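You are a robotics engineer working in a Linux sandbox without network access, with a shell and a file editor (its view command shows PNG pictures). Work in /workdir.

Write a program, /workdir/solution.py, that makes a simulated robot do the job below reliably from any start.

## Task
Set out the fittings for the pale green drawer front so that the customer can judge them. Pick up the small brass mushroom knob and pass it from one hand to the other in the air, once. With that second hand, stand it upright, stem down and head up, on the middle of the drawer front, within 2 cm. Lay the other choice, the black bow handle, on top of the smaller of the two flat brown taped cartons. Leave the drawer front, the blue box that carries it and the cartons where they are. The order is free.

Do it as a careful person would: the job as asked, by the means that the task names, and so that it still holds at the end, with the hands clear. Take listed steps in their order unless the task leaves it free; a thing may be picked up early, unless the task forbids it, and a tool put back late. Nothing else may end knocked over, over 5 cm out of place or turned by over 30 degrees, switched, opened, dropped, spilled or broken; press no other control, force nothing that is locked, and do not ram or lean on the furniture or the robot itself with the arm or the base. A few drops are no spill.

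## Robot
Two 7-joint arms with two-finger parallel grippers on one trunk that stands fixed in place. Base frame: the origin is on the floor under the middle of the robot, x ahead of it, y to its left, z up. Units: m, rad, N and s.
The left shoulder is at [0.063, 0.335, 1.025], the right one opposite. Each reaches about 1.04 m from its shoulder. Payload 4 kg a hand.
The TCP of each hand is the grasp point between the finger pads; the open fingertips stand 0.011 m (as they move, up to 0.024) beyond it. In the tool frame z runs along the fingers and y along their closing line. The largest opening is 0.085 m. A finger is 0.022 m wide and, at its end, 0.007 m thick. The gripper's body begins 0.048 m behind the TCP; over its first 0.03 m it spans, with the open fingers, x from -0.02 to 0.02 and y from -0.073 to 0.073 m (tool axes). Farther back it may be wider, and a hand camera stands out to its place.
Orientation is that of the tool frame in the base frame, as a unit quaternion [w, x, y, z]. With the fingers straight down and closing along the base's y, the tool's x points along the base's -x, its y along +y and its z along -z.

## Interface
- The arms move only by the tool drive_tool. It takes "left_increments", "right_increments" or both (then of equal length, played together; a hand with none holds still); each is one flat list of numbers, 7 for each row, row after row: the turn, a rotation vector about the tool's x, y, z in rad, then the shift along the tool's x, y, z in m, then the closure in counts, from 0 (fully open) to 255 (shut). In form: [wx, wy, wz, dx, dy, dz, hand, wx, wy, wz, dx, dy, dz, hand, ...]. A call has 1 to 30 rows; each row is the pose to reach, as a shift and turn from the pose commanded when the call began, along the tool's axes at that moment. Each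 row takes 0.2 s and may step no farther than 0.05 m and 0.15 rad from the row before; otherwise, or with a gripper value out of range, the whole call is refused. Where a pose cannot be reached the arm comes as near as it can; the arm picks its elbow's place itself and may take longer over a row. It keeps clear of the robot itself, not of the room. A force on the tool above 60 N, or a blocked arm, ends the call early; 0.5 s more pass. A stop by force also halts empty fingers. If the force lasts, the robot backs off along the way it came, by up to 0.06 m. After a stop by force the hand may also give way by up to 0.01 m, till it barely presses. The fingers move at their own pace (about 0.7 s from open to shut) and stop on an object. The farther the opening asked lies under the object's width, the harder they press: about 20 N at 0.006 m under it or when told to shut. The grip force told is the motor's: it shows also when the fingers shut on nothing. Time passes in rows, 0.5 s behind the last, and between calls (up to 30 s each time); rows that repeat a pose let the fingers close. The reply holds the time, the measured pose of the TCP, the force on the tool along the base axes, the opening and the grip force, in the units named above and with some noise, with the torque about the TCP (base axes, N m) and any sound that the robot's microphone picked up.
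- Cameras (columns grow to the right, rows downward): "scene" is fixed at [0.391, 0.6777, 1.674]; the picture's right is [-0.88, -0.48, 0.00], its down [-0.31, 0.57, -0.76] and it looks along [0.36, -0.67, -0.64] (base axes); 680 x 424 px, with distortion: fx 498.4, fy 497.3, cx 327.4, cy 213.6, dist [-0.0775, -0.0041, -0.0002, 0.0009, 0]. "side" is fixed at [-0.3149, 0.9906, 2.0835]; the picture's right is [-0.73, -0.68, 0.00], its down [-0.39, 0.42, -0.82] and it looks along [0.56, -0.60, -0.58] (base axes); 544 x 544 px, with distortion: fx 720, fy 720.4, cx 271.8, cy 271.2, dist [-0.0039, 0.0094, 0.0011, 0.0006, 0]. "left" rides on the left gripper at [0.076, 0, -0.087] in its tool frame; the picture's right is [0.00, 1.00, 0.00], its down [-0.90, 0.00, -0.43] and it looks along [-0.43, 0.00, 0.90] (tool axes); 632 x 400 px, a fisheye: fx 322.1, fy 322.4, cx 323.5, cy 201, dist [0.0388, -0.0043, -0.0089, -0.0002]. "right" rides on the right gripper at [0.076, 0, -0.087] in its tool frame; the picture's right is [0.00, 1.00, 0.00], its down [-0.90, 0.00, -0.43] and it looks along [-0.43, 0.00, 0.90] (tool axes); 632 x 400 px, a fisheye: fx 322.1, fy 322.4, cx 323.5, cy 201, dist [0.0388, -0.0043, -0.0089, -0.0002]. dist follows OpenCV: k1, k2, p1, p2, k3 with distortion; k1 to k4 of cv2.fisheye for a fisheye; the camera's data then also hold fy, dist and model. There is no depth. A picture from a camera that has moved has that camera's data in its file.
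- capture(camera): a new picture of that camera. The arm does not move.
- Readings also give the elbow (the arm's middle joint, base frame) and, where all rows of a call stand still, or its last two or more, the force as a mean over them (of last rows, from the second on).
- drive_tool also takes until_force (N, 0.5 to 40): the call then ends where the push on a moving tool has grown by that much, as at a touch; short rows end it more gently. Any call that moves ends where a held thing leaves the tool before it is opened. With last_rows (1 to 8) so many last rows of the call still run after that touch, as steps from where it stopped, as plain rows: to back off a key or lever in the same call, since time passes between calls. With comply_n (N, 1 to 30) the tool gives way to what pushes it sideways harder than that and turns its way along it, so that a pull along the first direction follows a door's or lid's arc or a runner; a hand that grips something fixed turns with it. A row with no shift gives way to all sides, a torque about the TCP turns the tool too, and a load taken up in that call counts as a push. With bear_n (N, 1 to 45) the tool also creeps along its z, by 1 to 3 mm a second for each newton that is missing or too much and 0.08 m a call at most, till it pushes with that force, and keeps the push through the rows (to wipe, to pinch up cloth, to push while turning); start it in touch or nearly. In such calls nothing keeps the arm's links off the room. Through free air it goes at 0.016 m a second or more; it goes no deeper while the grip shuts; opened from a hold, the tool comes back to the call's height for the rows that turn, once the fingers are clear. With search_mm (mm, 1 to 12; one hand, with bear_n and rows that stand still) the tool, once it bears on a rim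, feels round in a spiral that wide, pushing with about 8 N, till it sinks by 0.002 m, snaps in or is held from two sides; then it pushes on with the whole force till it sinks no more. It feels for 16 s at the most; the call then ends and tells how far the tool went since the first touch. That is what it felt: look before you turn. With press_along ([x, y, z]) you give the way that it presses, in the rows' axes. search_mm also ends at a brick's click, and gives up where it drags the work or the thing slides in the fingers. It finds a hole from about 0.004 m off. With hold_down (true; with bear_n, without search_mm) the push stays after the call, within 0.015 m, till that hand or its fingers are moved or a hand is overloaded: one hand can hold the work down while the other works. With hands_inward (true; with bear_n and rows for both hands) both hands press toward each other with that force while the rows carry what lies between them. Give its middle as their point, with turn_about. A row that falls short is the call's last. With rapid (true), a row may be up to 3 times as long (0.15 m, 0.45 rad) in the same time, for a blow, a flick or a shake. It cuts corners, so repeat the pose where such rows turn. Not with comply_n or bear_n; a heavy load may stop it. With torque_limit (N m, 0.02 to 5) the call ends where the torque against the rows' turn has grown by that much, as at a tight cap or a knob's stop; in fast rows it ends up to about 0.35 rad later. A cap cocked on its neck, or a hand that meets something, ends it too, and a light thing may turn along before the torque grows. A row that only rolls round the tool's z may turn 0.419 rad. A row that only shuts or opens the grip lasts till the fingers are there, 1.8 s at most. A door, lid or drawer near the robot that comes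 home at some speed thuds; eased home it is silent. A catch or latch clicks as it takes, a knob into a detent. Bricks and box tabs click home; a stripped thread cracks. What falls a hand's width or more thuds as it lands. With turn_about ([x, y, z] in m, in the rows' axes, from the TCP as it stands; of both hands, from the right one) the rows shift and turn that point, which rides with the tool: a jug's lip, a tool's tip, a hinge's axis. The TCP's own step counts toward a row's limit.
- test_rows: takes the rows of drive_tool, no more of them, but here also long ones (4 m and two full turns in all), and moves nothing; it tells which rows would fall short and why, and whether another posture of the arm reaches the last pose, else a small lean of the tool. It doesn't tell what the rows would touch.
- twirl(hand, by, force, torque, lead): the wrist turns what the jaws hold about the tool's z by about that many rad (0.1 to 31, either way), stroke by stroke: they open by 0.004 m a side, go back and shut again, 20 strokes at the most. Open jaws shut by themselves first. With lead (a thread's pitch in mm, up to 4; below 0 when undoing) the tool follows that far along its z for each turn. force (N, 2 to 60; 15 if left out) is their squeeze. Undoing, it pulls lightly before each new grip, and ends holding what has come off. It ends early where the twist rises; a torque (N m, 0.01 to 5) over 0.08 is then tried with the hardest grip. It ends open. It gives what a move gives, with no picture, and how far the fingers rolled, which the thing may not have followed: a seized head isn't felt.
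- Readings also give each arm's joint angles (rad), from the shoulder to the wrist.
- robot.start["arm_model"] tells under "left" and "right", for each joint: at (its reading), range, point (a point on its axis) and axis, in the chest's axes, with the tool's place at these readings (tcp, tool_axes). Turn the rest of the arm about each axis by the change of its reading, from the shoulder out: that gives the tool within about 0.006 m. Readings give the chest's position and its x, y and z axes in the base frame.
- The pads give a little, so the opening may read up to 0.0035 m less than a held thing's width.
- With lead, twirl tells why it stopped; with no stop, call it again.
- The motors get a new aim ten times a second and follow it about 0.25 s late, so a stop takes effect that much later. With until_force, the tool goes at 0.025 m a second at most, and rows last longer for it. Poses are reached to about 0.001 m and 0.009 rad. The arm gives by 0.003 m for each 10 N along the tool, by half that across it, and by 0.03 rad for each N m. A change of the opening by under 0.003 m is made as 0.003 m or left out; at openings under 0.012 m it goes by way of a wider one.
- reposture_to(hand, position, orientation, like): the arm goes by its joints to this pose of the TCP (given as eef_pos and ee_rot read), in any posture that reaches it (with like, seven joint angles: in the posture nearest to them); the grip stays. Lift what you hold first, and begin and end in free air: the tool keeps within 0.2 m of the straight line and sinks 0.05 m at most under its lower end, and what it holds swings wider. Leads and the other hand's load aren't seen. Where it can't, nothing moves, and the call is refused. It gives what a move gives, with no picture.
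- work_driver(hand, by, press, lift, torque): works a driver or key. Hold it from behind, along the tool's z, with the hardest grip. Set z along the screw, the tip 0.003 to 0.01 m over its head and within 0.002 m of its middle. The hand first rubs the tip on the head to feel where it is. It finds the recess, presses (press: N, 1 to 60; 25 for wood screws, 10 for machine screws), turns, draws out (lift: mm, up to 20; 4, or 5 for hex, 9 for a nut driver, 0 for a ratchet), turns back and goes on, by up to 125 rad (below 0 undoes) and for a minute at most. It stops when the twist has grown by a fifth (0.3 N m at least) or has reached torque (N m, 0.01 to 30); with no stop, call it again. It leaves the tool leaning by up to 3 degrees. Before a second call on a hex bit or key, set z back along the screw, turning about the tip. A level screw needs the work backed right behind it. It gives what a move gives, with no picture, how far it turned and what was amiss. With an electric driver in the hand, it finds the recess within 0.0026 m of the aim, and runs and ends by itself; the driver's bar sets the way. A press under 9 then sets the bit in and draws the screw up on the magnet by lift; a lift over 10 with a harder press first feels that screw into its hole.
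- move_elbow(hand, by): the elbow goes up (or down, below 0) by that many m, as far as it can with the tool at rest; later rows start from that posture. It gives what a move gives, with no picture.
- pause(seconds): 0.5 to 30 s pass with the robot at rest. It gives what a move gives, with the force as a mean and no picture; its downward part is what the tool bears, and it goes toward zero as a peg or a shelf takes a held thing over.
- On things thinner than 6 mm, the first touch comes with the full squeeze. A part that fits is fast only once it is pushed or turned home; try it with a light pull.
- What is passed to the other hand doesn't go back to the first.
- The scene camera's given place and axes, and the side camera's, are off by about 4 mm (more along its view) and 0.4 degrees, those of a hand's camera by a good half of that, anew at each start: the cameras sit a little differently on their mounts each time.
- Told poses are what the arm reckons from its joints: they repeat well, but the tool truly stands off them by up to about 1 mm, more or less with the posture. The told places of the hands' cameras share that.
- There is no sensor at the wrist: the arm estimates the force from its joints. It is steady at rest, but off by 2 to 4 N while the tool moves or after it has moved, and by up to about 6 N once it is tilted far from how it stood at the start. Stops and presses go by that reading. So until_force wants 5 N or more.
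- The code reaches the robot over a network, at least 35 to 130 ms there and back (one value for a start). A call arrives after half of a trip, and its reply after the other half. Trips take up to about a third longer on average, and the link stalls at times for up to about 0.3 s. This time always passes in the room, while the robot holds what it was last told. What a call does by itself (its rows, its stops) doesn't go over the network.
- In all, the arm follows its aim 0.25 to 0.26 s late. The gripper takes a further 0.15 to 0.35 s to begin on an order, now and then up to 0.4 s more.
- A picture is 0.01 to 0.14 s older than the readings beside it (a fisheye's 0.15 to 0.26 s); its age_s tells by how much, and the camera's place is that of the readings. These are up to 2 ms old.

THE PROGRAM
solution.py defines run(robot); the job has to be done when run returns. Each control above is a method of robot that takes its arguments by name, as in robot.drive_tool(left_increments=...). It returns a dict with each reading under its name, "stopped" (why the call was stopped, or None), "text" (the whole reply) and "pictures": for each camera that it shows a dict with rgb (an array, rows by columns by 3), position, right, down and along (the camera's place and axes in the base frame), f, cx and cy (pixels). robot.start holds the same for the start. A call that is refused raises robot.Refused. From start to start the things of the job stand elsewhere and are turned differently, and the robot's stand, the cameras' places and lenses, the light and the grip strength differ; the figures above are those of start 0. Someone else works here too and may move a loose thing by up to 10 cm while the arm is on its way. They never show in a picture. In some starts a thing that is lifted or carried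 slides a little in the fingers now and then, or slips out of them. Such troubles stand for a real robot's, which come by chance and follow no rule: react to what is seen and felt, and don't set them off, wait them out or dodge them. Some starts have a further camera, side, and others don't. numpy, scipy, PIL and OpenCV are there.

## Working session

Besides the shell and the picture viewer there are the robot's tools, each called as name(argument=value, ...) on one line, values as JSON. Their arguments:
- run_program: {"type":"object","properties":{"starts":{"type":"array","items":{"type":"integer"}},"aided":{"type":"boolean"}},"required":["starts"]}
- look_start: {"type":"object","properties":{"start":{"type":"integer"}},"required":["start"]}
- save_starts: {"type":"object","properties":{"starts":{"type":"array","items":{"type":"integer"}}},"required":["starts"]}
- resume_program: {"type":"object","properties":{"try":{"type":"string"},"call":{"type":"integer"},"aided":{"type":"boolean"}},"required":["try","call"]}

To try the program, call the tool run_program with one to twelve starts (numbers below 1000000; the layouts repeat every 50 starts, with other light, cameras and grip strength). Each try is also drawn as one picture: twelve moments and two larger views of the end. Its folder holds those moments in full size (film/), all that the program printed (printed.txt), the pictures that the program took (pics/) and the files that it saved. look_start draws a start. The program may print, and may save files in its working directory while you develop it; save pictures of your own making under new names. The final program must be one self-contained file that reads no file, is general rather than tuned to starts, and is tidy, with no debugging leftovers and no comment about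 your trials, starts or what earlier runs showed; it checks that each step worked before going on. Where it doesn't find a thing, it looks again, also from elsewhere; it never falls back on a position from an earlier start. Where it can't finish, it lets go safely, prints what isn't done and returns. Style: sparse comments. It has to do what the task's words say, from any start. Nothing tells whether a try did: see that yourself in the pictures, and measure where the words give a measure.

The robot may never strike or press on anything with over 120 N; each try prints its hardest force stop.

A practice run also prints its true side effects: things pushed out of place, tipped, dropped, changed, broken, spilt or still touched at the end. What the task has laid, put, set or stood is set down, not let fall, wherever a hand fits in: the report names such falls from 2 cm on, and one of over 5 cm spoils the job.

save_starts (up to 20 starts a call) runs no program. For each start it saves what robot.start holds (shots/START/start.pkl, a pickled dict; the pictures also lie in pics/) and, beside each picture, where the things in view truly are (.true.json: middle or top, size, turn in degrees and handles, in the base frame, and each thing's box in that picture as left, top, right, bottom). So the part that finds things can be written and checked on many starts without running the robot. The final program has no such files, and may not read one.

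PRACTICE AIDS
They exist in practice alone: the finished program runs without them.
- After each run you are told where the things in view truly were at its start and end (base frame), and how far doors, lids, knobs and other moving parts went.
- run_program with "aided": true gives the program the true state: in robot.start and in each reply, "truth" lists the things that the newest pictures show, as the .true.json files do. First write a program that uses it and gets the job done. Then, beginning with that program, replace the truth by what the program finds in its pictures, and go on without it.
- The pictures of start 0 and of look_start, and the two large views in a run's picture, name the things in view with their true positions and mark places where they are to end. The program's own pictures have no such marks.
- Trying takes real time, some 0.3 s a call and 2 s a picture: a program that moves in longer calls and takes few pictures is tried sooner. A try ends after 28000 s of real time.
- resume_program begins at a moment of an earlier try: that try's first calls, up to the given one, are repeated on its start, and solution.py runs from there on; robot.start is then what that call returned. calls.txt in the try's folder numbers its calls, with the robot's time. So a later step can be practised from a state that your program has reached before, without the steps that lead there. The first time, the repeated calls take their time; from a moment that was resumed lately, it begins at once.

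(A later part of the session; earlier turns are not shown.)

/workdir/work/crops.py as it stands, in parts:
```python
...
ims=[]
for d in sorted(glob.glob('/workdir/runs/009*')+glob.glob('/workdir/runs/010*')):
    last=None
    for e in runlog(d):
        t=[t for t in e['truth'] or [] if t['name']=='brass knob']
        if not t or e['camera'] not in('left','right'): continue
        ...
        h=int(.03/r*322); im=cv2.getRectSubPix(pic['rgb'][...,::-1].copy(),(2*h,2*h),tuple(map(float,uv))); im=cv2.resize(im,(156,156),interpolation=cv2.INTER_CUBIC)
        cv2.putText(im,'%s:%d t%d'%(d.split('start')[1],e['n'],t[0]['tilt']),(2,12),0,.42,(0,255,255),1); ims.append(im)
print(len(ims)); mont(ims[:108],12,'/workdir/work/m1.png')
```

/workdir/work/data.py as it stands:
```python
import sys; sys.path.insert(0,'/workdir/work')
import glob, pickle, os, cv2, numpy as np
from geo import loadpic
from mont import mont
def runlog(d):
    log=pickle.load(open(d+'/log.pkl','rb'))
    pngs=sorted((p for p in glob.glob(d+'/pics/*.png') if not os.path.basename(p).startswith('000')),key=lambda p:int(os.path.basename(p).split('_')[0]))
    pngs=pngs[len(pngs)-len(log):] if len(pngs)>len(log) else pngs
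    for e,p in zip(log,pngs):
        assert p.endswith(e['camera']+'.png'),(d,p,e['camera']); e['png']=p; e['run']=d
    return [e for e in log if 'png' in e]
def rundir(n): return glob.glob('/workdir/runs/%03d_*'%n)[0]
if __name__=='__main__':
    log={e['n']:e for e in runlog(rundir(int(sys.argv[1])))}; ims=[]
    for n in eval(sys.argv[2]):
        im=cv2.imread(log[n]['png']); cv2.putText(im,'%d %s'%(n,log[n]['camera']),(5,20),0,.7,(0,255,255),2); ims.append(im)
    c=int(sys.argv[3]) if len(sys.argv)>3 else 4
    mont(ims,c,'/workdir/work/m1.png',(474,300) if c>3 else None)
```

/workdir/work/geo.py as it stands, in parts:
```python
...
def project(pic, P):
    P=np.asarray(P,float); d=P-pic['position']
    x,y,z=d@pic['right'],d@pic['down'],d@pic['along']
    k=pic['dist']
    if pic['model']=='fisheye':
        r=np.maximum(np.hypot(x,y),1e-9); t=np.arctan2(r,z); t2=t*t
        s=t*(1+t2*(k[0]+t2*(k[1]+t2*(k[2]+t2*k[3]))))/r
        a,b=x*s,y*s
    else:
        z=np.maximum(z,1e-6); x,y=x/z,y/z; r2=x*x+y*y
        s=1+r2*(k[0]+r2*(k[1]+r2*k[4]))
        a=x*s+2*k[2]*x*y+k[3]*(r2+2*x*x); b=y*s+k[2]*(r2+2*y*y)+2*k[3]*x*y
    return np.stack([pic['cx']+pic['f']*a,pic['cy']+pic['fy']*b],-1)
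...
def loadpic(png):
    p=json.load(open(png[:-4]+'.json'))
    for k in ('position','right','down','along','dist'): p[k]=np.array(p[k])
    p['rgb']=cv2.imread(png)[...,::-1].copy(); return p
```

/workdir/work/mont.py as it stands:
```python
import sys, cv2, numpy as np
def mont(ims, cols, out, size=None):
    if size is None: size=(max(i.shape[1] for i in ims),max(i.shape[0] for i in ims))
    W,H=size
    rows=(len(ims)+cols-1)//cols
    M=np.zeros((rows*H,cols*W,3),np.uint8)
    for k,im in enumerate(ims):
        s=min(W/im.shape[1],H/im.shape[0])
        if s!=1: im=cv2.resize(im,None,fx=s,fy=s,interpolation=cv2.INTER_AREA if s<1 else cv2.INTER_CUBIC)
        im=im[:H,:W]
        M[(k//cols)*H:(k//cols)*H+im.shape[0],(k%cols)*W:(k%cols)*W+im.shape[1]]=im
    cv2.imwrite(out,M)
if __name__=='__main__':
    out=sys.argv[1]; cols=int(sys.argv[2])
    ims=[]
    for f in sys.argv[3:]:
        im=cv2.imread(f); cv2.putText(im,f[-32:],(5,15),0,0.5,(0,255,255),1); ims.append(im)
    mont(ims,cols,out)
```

```bash
cd /workdir; python3 - <<'E'
import sys; sys.path.insert(0,'work')
from data import *
d='runs/010_start4'
log=runlog('/workdir/'+d)
for e in log: print(e['n'],e['camera'],e['who'][:50],[t['name'][:6] for t in e['truth'] or []])
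ims=[]
for e in log[:24]:
    im=cv2.imread(e['png']); cv2.putText(im,'%d %s'%(e['n'],e['camera']),(5,20),0,.7,(0,255,255),2); ims.append(im)
mont(ims,4,'work/m1.png',(474,300))
E
```

```text
3 scene fixed_views<survey<_run_code ['brass ', 'drawer', 'bow ha', 'runner']
4 side fixed_views<survey<_run_code ['brass ', 'drawer', 'bow ha', 'runner']
5 left look<survey<_run_code ['brass ', 'drawer', 'bow ha', 'runner']
6 right look<survey<_run_code ['brass ', 'drawer', 'bow ha', 'runner']
7 left look<search<handle_step ['brass ', 'drawer', 'bow ha', 'runner']
10 right look<close_in<pick_handle<handle_step ['brass ', 'drawer', 'bow ha', 'runner']
12 right look<close_in<pick_handle<handle_step ['brass ', 'drawer', 'bow ha', 'runner']
14 right look<close_in<pick_handle<handle_step ['brass ', 'drawer', 'bow ha', 'runner']
27 left look<look_at<search<handle_step ['brass ', 'drawer', 'bow ha', 'runner', 'lunch ', 'lunch ', 'flat p']
28 left look<search<knob_step ['brass ', 'drawer', 'bow ha', 'runner', 'lunch ', 'lunch ', 'flat p']
31 left look<close_in<pick_knob<knob_step ['brass ', 'drawer', 'bow ha', 'runner', 'lunch ', 'lunch ', 'flat p']
33 left look<close_in<pick_knob<knob_step ['brass ', 'drawer', 'bow ha', 'runner', 'flat p', 'lunch ', 'lunch ']
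35 left look<close_in<pick_knob<knob_step ['brass ', 'drawer', 'bow ha', 'runner', 'flat p', 'lunch ', 'lunch ']
39 left look<check_hold<knob_step ['brass ', 'drawer', 'bow ha', 'runner', 'flat p', 'lunch ', 'lunch ']
41 left look<check_hold<set_down<knob_step ['brass ', 'drawer', 'bow ha', 'runner', 'flat p', 'lunch ', 'lunch ', 'oven m']
47 left look<look_at<search<knob_step ['brass ', 'drawer', 'bow ha', 'runner', 'lunch ', 'flat p', 'lunch ', 'oven m']
50 left look<close_in<pick_knob<knob_step ['brass ', 'drawer', 'bow ha', 'runner', 'flat p', 'lunch ', 'lunch ', 'oven m']
52 left look<close_in<pick_knob<knob_step ['brass ', 'drawer', 'bow ha', 'runner', 'flat p', 'lunch ', 'lunch ', 'oven m']
54 left look<close_in<pick_knob<knob_step ['brass ', 'drawer', 'bow ha', 'runner', 'flat p', 'lunch ', 'lunch ', 'oven m']
58 left look<check_hold<knob_step ['brass ', 'drawer', 'bow ha', 'runner', 'flat p', 'lunch ', 'lunch ', 'oven m']
62 left look<check_hold<pass_knob<knob_step ['brass ', 'drawer', 'bow ha', 'runner', 'lunch ', 'lunch ', 'flat p']
64 right look<pass_knob<knob_step ['brass ', 'drawer', 'bow ha', 'runner', 'lunch ', 'lunch ', 'flat p']
68 right look<pass_knob<knob_step ['brass ', 'drawer', 'bow ha', 'runner', 'lunch ', 'lunch ', 'flat p']
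73 right look<check_hold<knob_step ['brass ', 'drawer', 'bow ha', 'runner', 'lunch ', 'lunch ', 'flat p']
75 right look<check_hold<set_down<knob_step ['brass ', 'drawer', 'bow ha', 'runner', 'lunch ', 'lunch ', 'flat p']
83 left look<look_at<search<knob_step ['brass ', 'drawer', 'bow ha', 'runner', 'lunch ', 'lunch ', 'flat p']
```

View /workdir/work/m1.png

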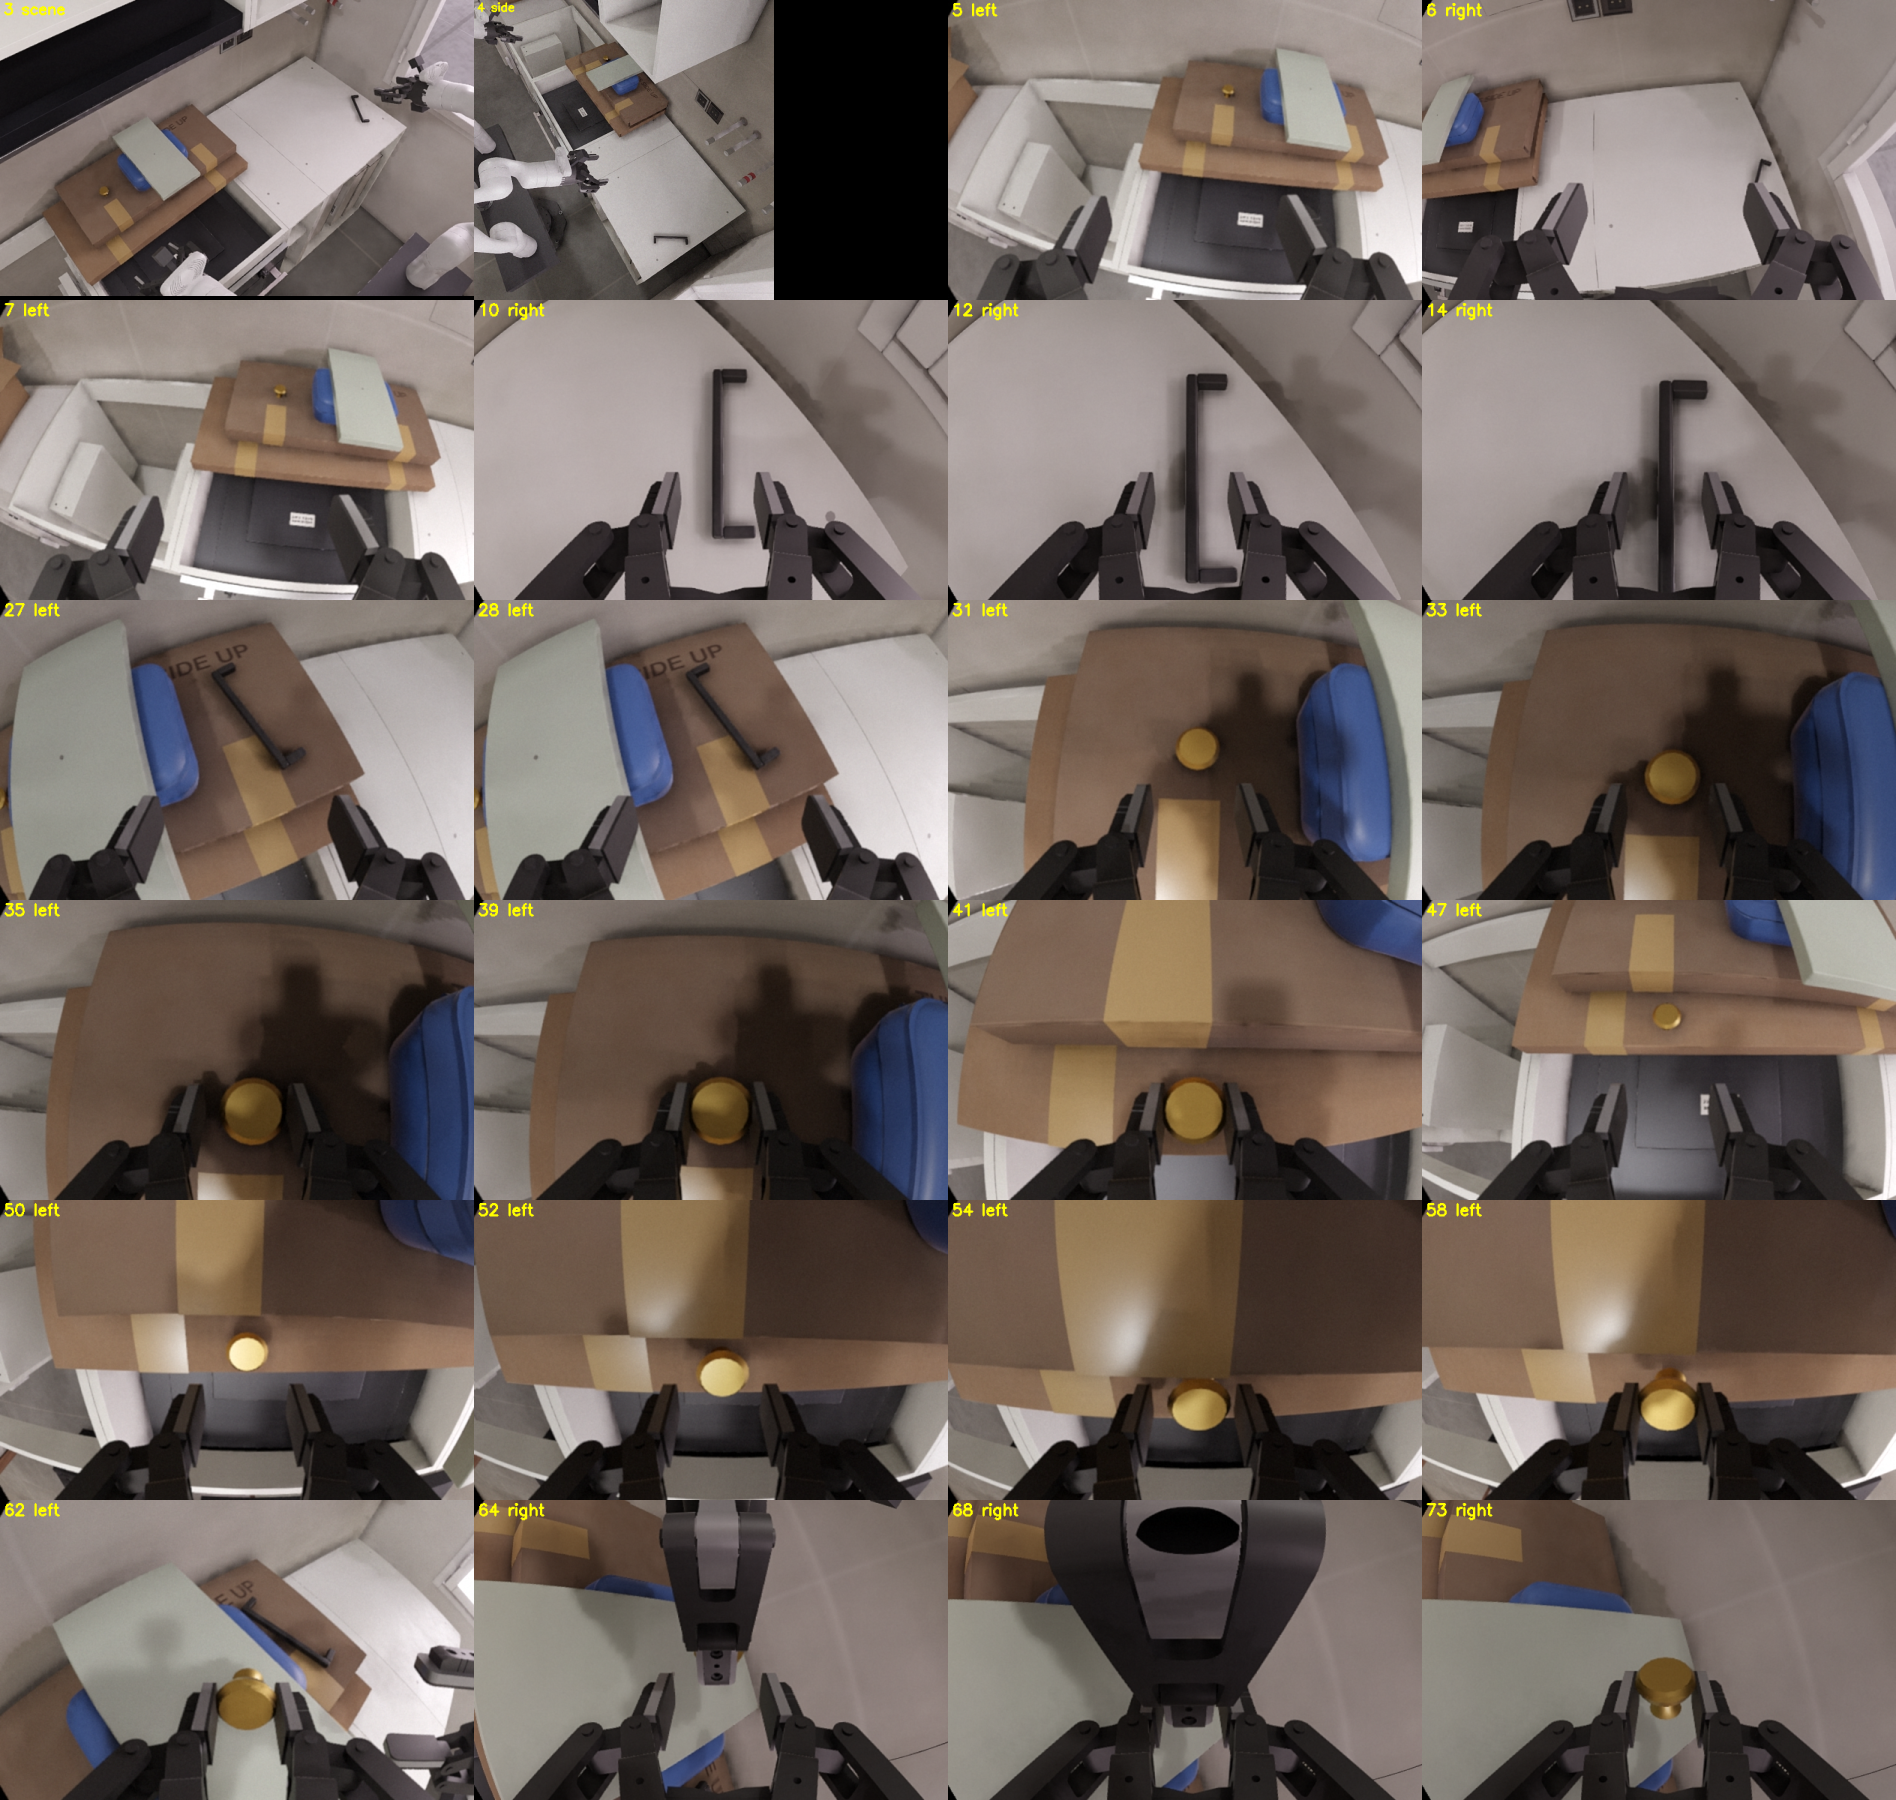

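```bash
cd /workdir; cat > work/crops2.py <<'E'
from data import *
from geo import project
ims=[];k=0
for d in sorted(glob.glob('/workdir/runs/009*')+glob.glob('/workdir/runs/010*')):
    last=None
    for e in runlog(d):
        t=[t for t in e['truth'] or [] if t['name']=='brass knob']
        if not t or e['camera'] not in('left','right'): continue
        pic=loadpic(e['png']); c=np.array(t[0]['centre']); r=np.linalg.norm(c-pic['position']); uv=project(pic,c)
        if r>.3 or (last is not None and abs(last[0]-r)<.01 and np.linalg.norm(last[1]-c)<.01): continue
        last=r,c; k+=1
        if k%4!=1: continue
        h=int(.028/r*322); im=cv2.getRectSubPix(pic['rgb'][...,::-1].copy(),(2*h,2*h),tuple(map(float,uv)))
        f=cv2.GaussianBlur(im.astype(np.float32),(0,0),.7)+6
        Y=np.log(f[...,1]/f[...,0]); L=np.log(f); g=np.sqrt(sum(a**2 for a in np.gradient(L,axis=(0,1))).sum(-1))
        a=cv2.resize(im,(210,210),interpolation=cv2.INTER_CUBIC)
        cv2.putText(a,'%s:%d t%d'%(d.split('start')[1],e['n'],t[0]['tilt']),(2,12),0,.42,(0,255,255),1)
        ims+=[a,cv2.applyColorMap(cv2.resize(np.clip(Y/1.6*255,0,255).astype(np.uint8),(210,210)),cv2.COLORMAP_JET),cv2.cvtColor(cv2.resize(np.clip(np.sqrt(g/.6)*255,0,255).astype(np.uint8),(210,210)),cv2.COLOR_GRAY2BGR)]
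print(len(ims)); mont(ims[:81],9,'/workdir/work/m1.png')
E
cd work; python3 crops2.py
```

```text
75
```

View /workdir/work/m1.png

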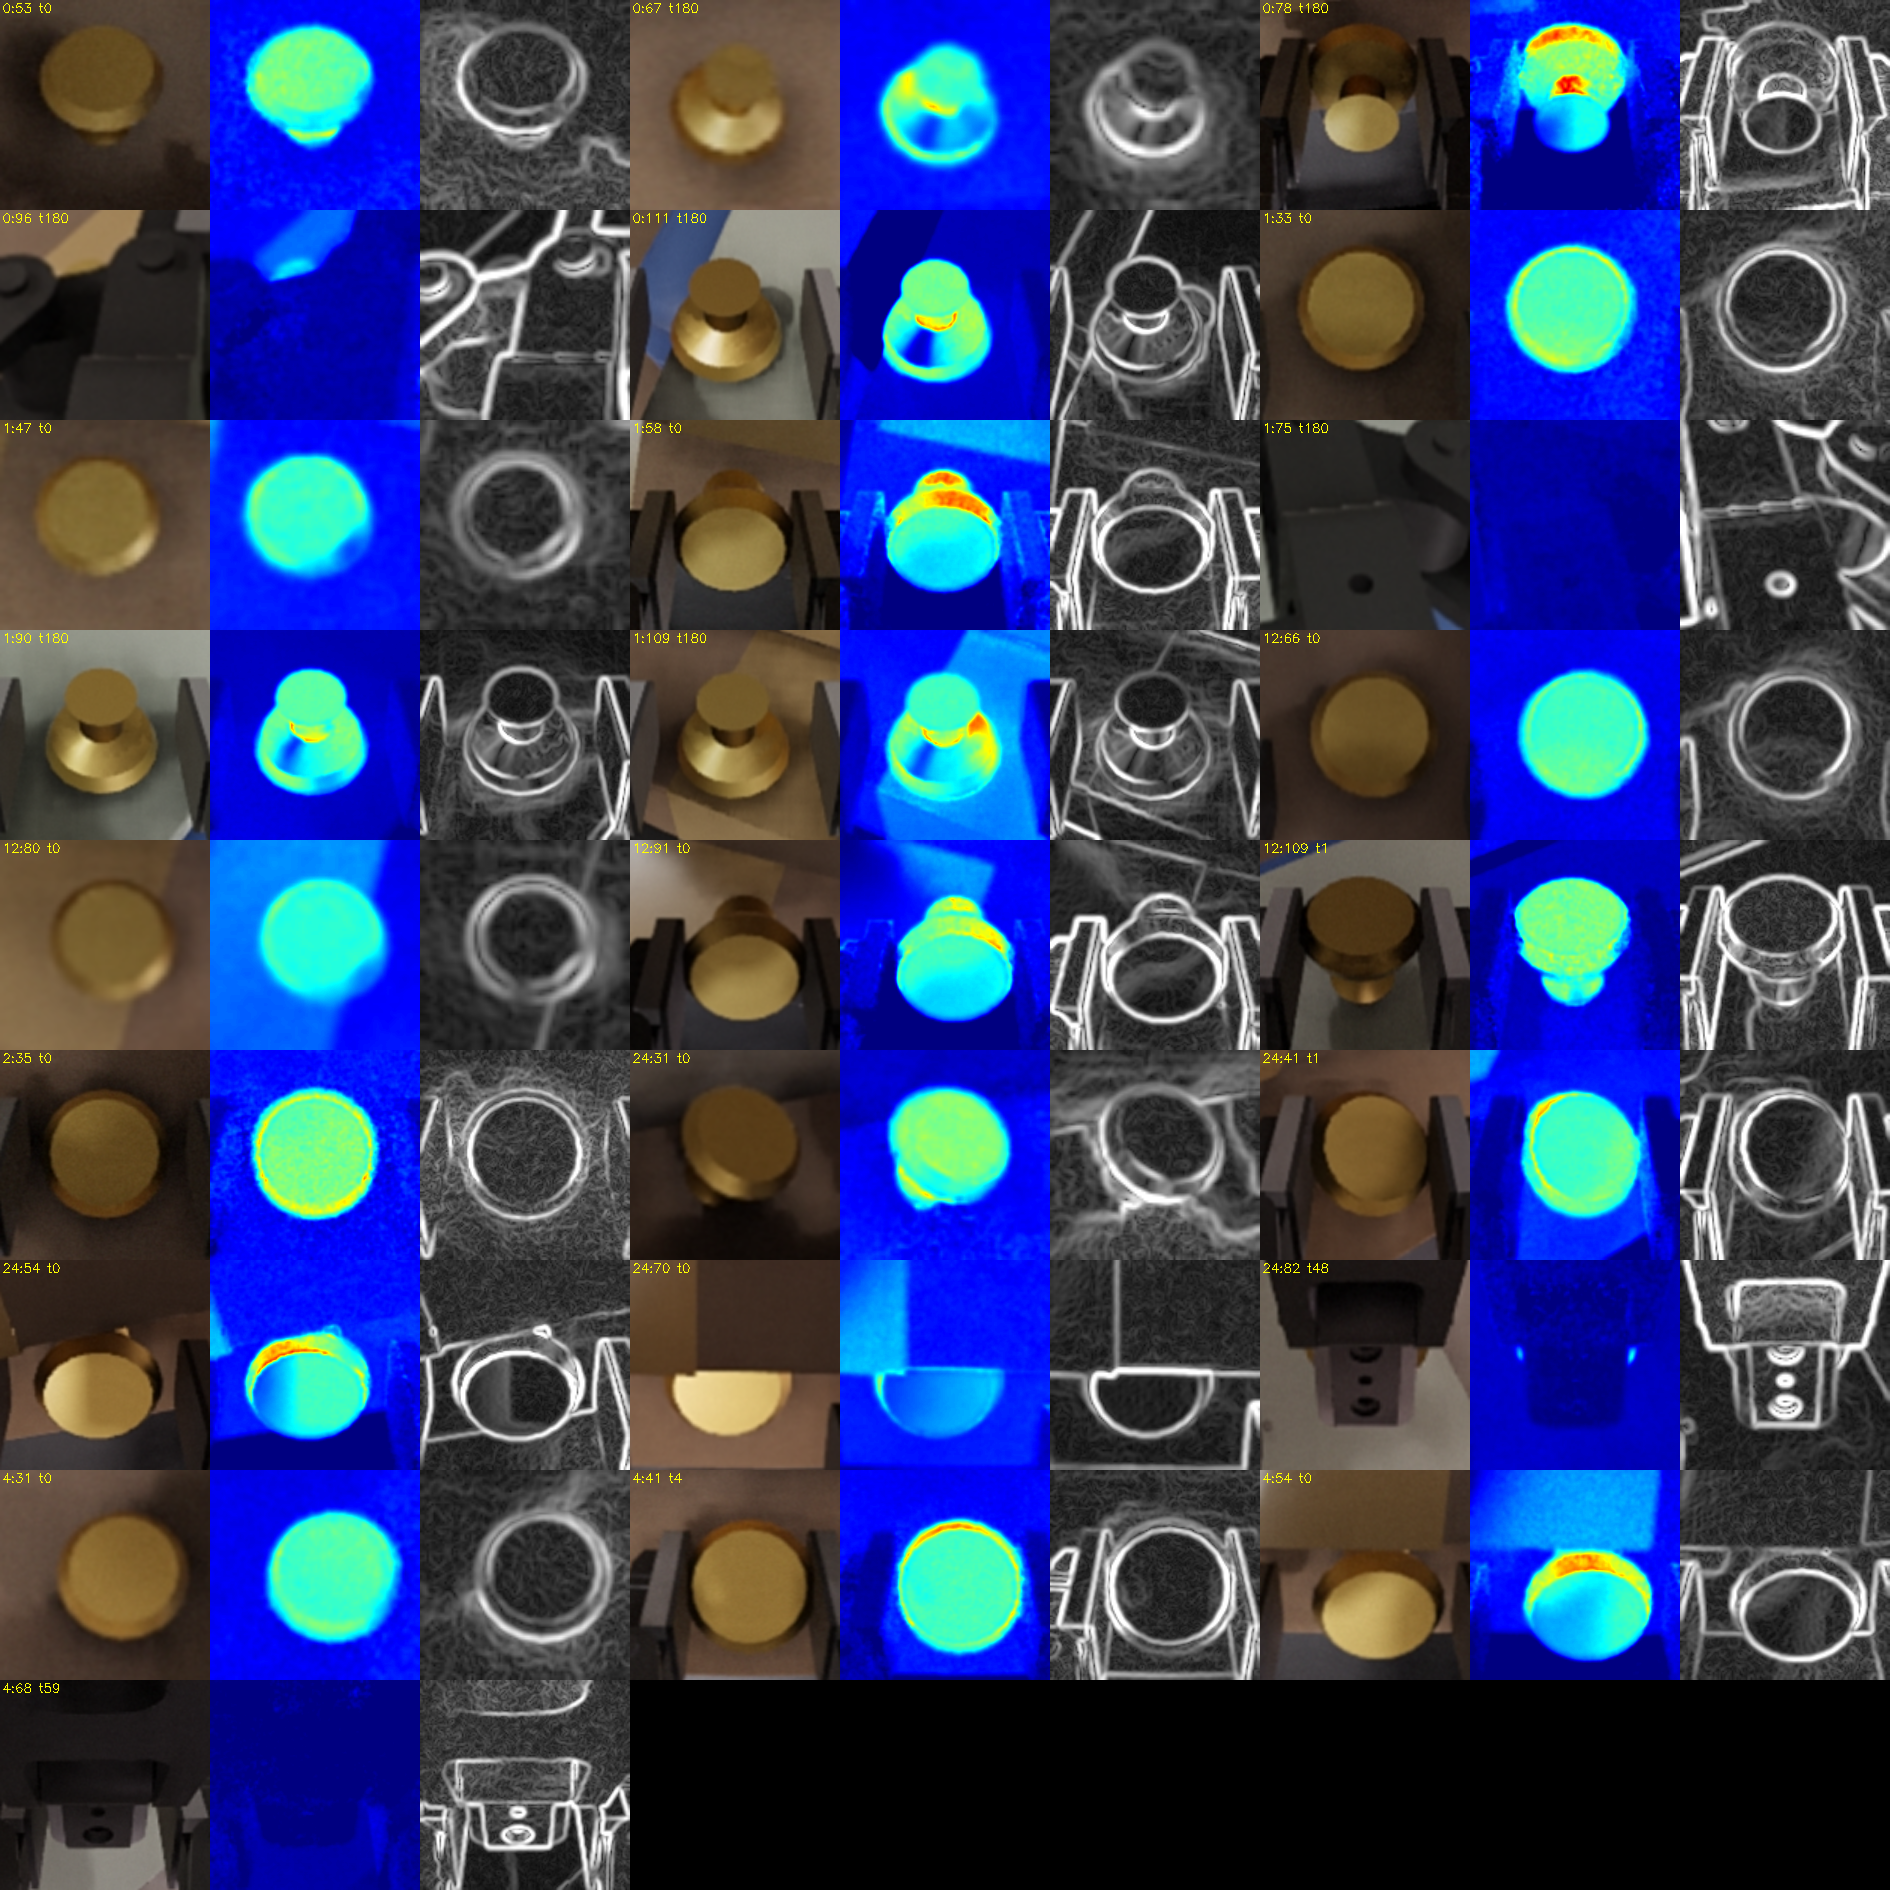

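```bash
cd /workdir; python3 - <<'E'
import sys; sys.path.insert(0,'work')
from data import *
seen={}
for d in sorted(glob.glob('/workdir/runs/010*')):
    for e in runlog(d):
        D=[t for t in e['truth'] or [] if t['name']=='drawer front']
        for t in e['truth'] or []:
            if D and (t['name'] not in seen): 
                seen[t['name']]=t; print(d[-8:],t['name'],np.round(np.array(t['centre'])-np.array(D[0]['centre'])*[1,1,0],3),t['size'],t['yaw'],t['foot_top_z'])
E
cat runs/010_start1/printed.txt | cut -c1-200 | sed -n 60,125p
```

```text
0_start1 brass knob [0.038 0.189 0.988] [0.031, 0.031, 0.026] -35.0 [0.975, 1.001]
0_start1 drawer front [0.    0.    1.058] [0.3, 0.14, 0.018] 0.0 [1.049, 1.067]
0_start1 bow handle [-0.021 -0.788  0.876] [0.15, 0.032, 0.012] -175.0 [0.87, 0.882]
0_start1 runner kit carton [0.038 0.017 0.947] [0.58, 0.262, 0.055] -90.0 [0.92, 0.975]
57 t102 L line<pick_knob<knob_step 5 [0.642, 0.473, 0.974] q [-0.4, 0.8, -0.5, 1.0, 0.3, 1.4, -0.2] w31.6 F [0.9, 1.1, -1.8]   
58 capture left look<check_hold<knob_step 
   DEV held [-1.9 -0.7 18.8] believed [-1.4 -0.8 18.2] tilt 0 believed 0.0
59 t103 R jaws<pass_knob<knob_step 1 [0.478, -0.397, 1.304] q [-0.1, -0.4, 0.0, 1.8, -0.0, 0.7, 0.0] w48.0 F [0.2, -0.8, -1.8]   
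60 t109 L travel<go<pass_knob<knob_step 24 [0.744, 0.286, 1.144] q [-0.4, 0.8, -0.8, 0.7, 0.3, 1.3, 0.6] w31.6 F [0.5, 1.1, 0.6]   
61 t114 R travel<pass_knob<knob_step 24 [0.675, 0.212, 1.144] q [-2.0, -0.8, -2.3, 1.5, 0.6, -0.5, -0.5] w48.0 F [0.3, -2.2, -0.9]   
62 capture left look<check_hold<pass_knob<knob_step 
   DEV held [-2.6 -0.6 18.4] believed [-1.4 -0.8 18.2] tilt 30 believed 29.9
63 t116 R line<pass_knob<knob_step 6 [0.716, 0.248, 1.135] q [-2.1, -0.9, -2.4, 1.3, 0.6, -0.4, -0.6] w48.0 F [-0.5, -0.8, 0.1]   
64 capture right look<pass_knob<knob_step 
65 t119 R touch<pass_knob<knob_step 10 [0.742, 0.27, 1.129] q [-2.2, -0.9, -2.5, 1.1, 0.7, -0.4, -0.6] w48.0 F [-1.1, -2.2, -2.9]   
66 t121 R jaws<grip<pass_knob<knob_step 1 [0.74, 0.272, 1.128] q [-2.2, -0.9, -2.5, 1.1, 0.7, -0.4, -0.6] w31.6 F [-3.2, -1.6, -2.0]   
67 t122 R grip<pass_knob<knob_step 2 [0.74, 0.272, 1.128] q [-2.2, -0.9, -2.5, 1.1, 0.7, -0.4, -0.6] w31.6 F [-3.1, -1.5, -2.0]   
68 capture right look<pass_knob<knob_step 
69 t123 L jaws<release<pass_knob<knob_step 1 [0.744, 0.284, 1.144] q [-0.4, 0.8, -0.8, 0.7, 0.3, 1.3, 0.6] w40.2 F [2.0, 0.6, 1.7] stopped in row 1 (right hand): the held thing left the tool; the comm
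71 t127 L release<pass_knob<knob_step 9 [0.718, 0.307, 1.202] q [-0.4, 0.7, -0.8, 0.6, 0.3, 1.5, 0.6] w40.2 F [2.4, 1.2, -1.8]   
72 t130 L rest<pass_knob<knob_step 4 [0.702, 0.314, 1.228] q [-0.4, 0.7, -0.8, 0.5, 0.3, 1.6, 0.6] w40.2 F [2.3, 1.2, 0.6] stopped in row 4 (left hand): the arm was blocked (hand on something o  cpu 1
74 t135 L unwind<rest<pass_knob<knob_step 0 [0.472, 0.397, 1.304] q [-0.2, -0.4, 0.0, 1.8, -0.0, 0.7, 0.0] w40.2 F [3.8, 0.7, -0.3]   
75 capture right look<check_hold<knob_step 
   DEV held [-60.5  27.8  26.4] believed [ 1.9  1.  14. ] tilt 180 believed 29.9
76 t138 R travel<go<set_down<knob_step 8 [0.762, 0.27, 1.104] q [-2.4, -1.0, -2.6, 0.9, 1.2, -0.7, -1.5] w0.0 F [-1.2, -1.2, -0.5]   
Setback: the knob has slipped out
77 t139 R jaws<back_off 1 [0.763, 0.27, 1.103] q [-2.4, -1.0, -2.6, 0.9, 1.2, -0.7, -1.5] w43.3 F [-1.5, -0.6, -0.5]   
78 t141 R back_off 6 [0.731, 0.221, 1.119] q [-2.4, -0.8, -2.6, 1.2, 1.1, -0.8, -1.3] w43.3 F [0.8, -1.1, -0.7]   
79 t147 R rest<go<look_at 26 [0.478, -0.396, 1.304] q [-1.1, -0.4, -0.4, 1.8, 2.4, -0.9, -2.5] w43.3 F [-1.2, -0.8, -0.4]   
80 t155 R unwind<rest<go<look_at<search 0 [0.478, -0.397, 1.305] q [-0.2, -0.4, 0.0, 1.8, -0.0, 0.7, 0.0] w43.3 F [-0.3, -1.1, -0.6]   
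81 t158 L travel<go<look_at 9 [0.632, 0.292, 1.192] q [-0.1, 0.1, -0.1, 1.7, -0.0, 0.5, 0.0] w40.2 F [3.8, 1.6, -0.6]   
82 capture left look<look_at<search<knob_step 
83 t159 R jaws<close_in<pick_knob<knob_step 1 [0.479, -0.397, 1.305] q [-0.2, -0.4, 0.0, 1.8, -0.0, 0.7, 0.0] w43.3 F [-0.1, -0.4, -1.1]   
84 t161 L rest<go<close_in<pick_knob 9 [0.472, 0.397, 1.304] q [-0.2, -0.4, 0.0, 1.8, -0.0, 0.7, 0.1] w40.2 F [5.2, 0.1, -0.7]   
85 t167 R travel<go<close_in<pick_knob 24 [0.731, 0.194, 1.112] q [0.3, 0.8, -0.7, 1.3, 2.0, 0.3, -1.6] w43.3 F [0.3, -1.5, 0.0]   
86 capture right look<close_in<pick_knob<knob_step 
87 t169 R line<close_in<pick_knob<knob_step 5 [0.76, 0.217, 1.098] q [0.4, 0.9, -0.7, 1.1, 1.8, 0.3, -1.4] w43.3 F [-1.3, -2.7, -0.1]   
88 capture right look<close_in<pick_knob<knob_step 
89 t171 R touch<close_in<pick_knob<knob_step 9 [0.783, 0.234, 1.088] q [0.4, 1.0, -0.7, 1.0, 1.7, 0.3, -1.2] w43.3 F [-2.0, -3.0, -0.3]   
90 capture right look<close_in<pick_knob<knob_step 
91 t173 R jaws<grip<pick_knob<knob_step 1 [0.783, 0.234, 1.089] q [0.4, 1.0, -0.7, 1.0, 1.7, 0.3, -1.2] w31.2 F [-1.5, -2.1, 0.3]   
92 t174 R grip<pick_knob<knob_step 2 [0.783, 0.234, 1.089] q [0.4, 1.0, -0.7, 1.0, 1.7, 0.3, -1.2] w31.2 F [-1.3, -2.2, 0.6]   
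93 t175 R line<pick_knob<knob_step 5 [0.783, 0.234, 1.103] q [0.4, 1.0, -0.7, 1.0, 1.6, 0.3, -1.1] w31.2 F [-1.4, -1.7, -2.1]   
94 capture right look<check_hold<knob_step 
   DEV held [-9.4  1.1 18.8] believed [-10.4   0.7  18.4] tilt 179 believed 179.9
95 t178 R travel<go<set_down<knob_step 30 [0.698, 0.166, 1.103] q [0.3, 0.7, -0.7, 1.4, 2.1, 0.4, -1.7] w0.0 F [-0.9, -1.7, -0.8] stopped in row 7 (right hand): the held thing left the tool; the comma
Setback: right hand: stopped in row 7 (right hand): the held thing left the tool; the commanded pose is now the measured one
97 t181 R jaws<back_off 1 [0.698, 0.166, 1.103] q [0.3, 0.7, -0.7, 1.4, 2.1, 0.4, -1.7] w43.7 F [-1.2, -1.7, -0.5]   
98 t183 R back_off 6 [0.655, 0.132, 1.125] q [0.2, 0.6, -0.8, 1.6, 2.1, 0.4, -1.8] w43.7 F [0.2, -0.8, -0.7]   
99 t188 R rest<go<look_at 21 [0.477, -0.397, 1.304] q [0.0, -0.4, 0.1, 1.8, 0.1, 0.7, -0.1] w43.7 F [-0.3, -0.9, -1.6]   
100 t191 L travel<go<look_at 11 [0.595, 0.201, 1.123] q [0.0, 0.1, -0.2, 1.8, 0.0, 0.6, -0.0] w40.2 F [1.9, 3.1, 0.2]   
101 capture left look<look_at<search<knob_step 
102 t192 R jaws<close_in<pick_knob<knob_step 1 [0.478, -0.396, 1.304] q [0.0, -0.4, 0.1, 1.8, 0.1, 0.7, -0.1] w43.7 F [-0.2, -0.9, -1.4]   
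103 t195 L rest<go<close_in<pick_knob 11 [0.472, 0.397, 1.304] q [-0.2, -0.4, 0.0, 1.8, -0.0, 0.7, 0.1] w40.2 F [4.7, 0.3, -0.6]   
104 t200 R travel<go<close_in<pick_knob 22 [0.563, 0.11, 0.963] q [-1.6, -1.0, -2.1, 2.0, 0.1, -0.6, -0.9] w43.7 F [-1.9, -1.5, -0.6]   
105 capture right look<close_in<pick_knob<knob_step 
106 t202 R line<close_in<pick_knob<knob_step 5 [0.598, 0.125, 0.95] q [-1.7, -1.0, -2.1, 1.9, 0.1, -0.6, -1.0] w43.7 F [-1.2, -2.5, -2.1]   
107 capture right look<close_in<pick_knob<knob_step 
108 t204 R touch<close_in<pick_knob<knob_step 9 [0.624, 0.137, 0.94] q [-1.7, -1.1, -2.1, 1.8, 0.1, -0.5, -1.0] w43.7 F [-1.5, -1.7, -0.5]   
109 capture right look<close_in<pick_knob<knob_step 
110 t206 R jaws<grip<pick_knob<knob_step 1 [0.623, 0.137, 0.94] q [-1.7, -1.1, -2.1, 1.8, 0.1, -0.5, -1.0] w31.2 F [-1.8, -1.9, -0.2]   
111 t207 R grip<pick_knob<knob_step 2 [0.623, 0.137, 0.94] q [-1.7, -1.1, -2.1, 1.8, 0.1, -0.5, -1.0] w31.2 F [-1.7, -1.8, -0.3]   
112 t209 R line<pick_knob<knob_step 5 [0.624, 0.137, 0.955] q [-1.7, -1.0, -2.1, 1.8, 0.1, -0.5, -1.0] w31.2 F [-1.3, -2.7, -2.7]   
113 capture right look<check_hold<knob_step 
   DEV held [-8.   0.3 18. ] believed [-8.2 -0.1 17.8] tilt 180 believed 179.9
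114 t218 R travel<go<set_down<knob_step 30 [0.469, -0.026, 0.91] q [-2.3, -1.1, -2.6, 0.7, -0.2, 2.0, 0.5] w30.4 F [0.1, 0.1, 0.6]   cpu 2.8
115 t219 R travel<go<set_down<knob_step 1 [0.469, -0.026, 0.91] q [-2.3, -1.1, -2.6, 0.7, -0.2, 2.0, 0.5] w30.4 F [0.1, 0.1, 0.5]   
116 capture right look<check_hold<set_down<knob_step 
   DEV held [-10.    1.   17.1] believed [-8.2 -0.1 17.8] tilt 75 believed 74.8
117 t220 R line<set_down<knob_step 4 [0.469, -0.026, 0.899] q [-2.3, -1.1, -2.7, 0.7, -0.1, 2.0, 0.5] w30.4 F [1.8, 0.3, 0.0]   Traceback (most recent call last):
  File "<stdin>", line 9, in <module>
KeyError: 'size'
```

```bash
cd /workdir; python3 - <<'E'
import sys; sys.path.insert(0,'work')
from data import *
seen={}
for d in sorted(glob.glob('/workdir/runs/010*')):
    for e in runlog(d):
        D=[t for t in e['truth'] or [] if t['name']=='drawer front']
        for t in e['truth'] or []:
            if D and (t['name'] not in seen): 
                seen[t['name']]=t; print(d[-8:],D[0]['centre'],t)
E
```

```text
0_start1 [0.77, 0.28, 1.058] {'name': 'brass knob', 'centre': [0.808, 0.469, 0.988], 'size': [0.031, 0.031, 0.026], 'yaw': -35.0, 'tilt': 0, 'foot_top_z': [0.975, 1.001]}
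0_start1 [0.77, 0.28, 1.058] {'name': 'drawer front', 'centre': [0.77, 0.28, 1.058], 'size': [0.3, 0.14, 0.018], 'yaw': 0.0, 'tilt': 0, 'foot_top_z': [1.049, 1.067]}
0_start1 [0.77, 0.28, 1.058] {'name': 'bow handle', 'centre': [0.749, -0.508, 0.876], 'size': [0.15, 0.032, 0.012], 'yaw': -175.0, 'tilt': 0, 'foot_top_z': [0.87, 0.882]}
0_start1 [0.77, 0.28, 1.058] {'name': 'runner kit carton', 'centre': [0.808, 0.297, 0.947], 'size': [0.58, 0.262, 0.055], 'yaw': -90.0, 'tilt': 0, 'foot_top_z': [0.92, 0.975]}
0_start1 [0.77, 0.28, 1.058] {'name': 'lunch box lid', 'centre': [0.787, 0.28, 1.042], 'handles': [[0.718, 0.28, 1.025]], 'moves': 'turns', 'axis': [0.0, 1.0, 0.0], 'pivot': [0.861, 0.28, 1.019], 'now': -0.0, 'shut_open': [0.0, 105.0]}
0_start1 [0.77, 0.28, 1.058] {'name': 'lunch box', 'centre': [0.79, 0.28, 0.996], 'size': [0.21, 0.138, 0.043], 'yaw': -90.0, 'tilt': 0, 'foot_top_z': [0.975, 1.018]}
0_start1 [0.77, 0.28, 1.058] {'name': 'flat pack carton', 'centre': [0.768, 0.333, 0.895], 'size': [0.66, 0.31, 0.05], 'yaw': -88.0, 'tilt': 0, 'foot_top_z': [0.87, 0.92]}
0_start1 [0.77, 0.28, 1.058] {'name': 'oven mode dial', 'centre': [0.326, 0.522, 0.721], 'handles': [[0.321, 0.522, 0.721]], 'moves': 'turns', 'axis': [1.0, 0.0, 0.0], 'pivot': [0.334, 0.522, 0.721], 'now': 0.0, 'shut_open': [0.0, 120.0]}
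0_start1 [0.77, 0.28, 1.058] {'name': 'oven temperature dial', 'centre': [0.326, 0.183, 0.721], 'handles': [[0.321, 0.183, 0.721]], 'moves': 'turns', 'axis': [1.0, 0.0, 0.0], 'pivot': [0.334, 0.183, 0.721], 'now': 0.0, 'shut_open': [0.0, 270.0]}
```

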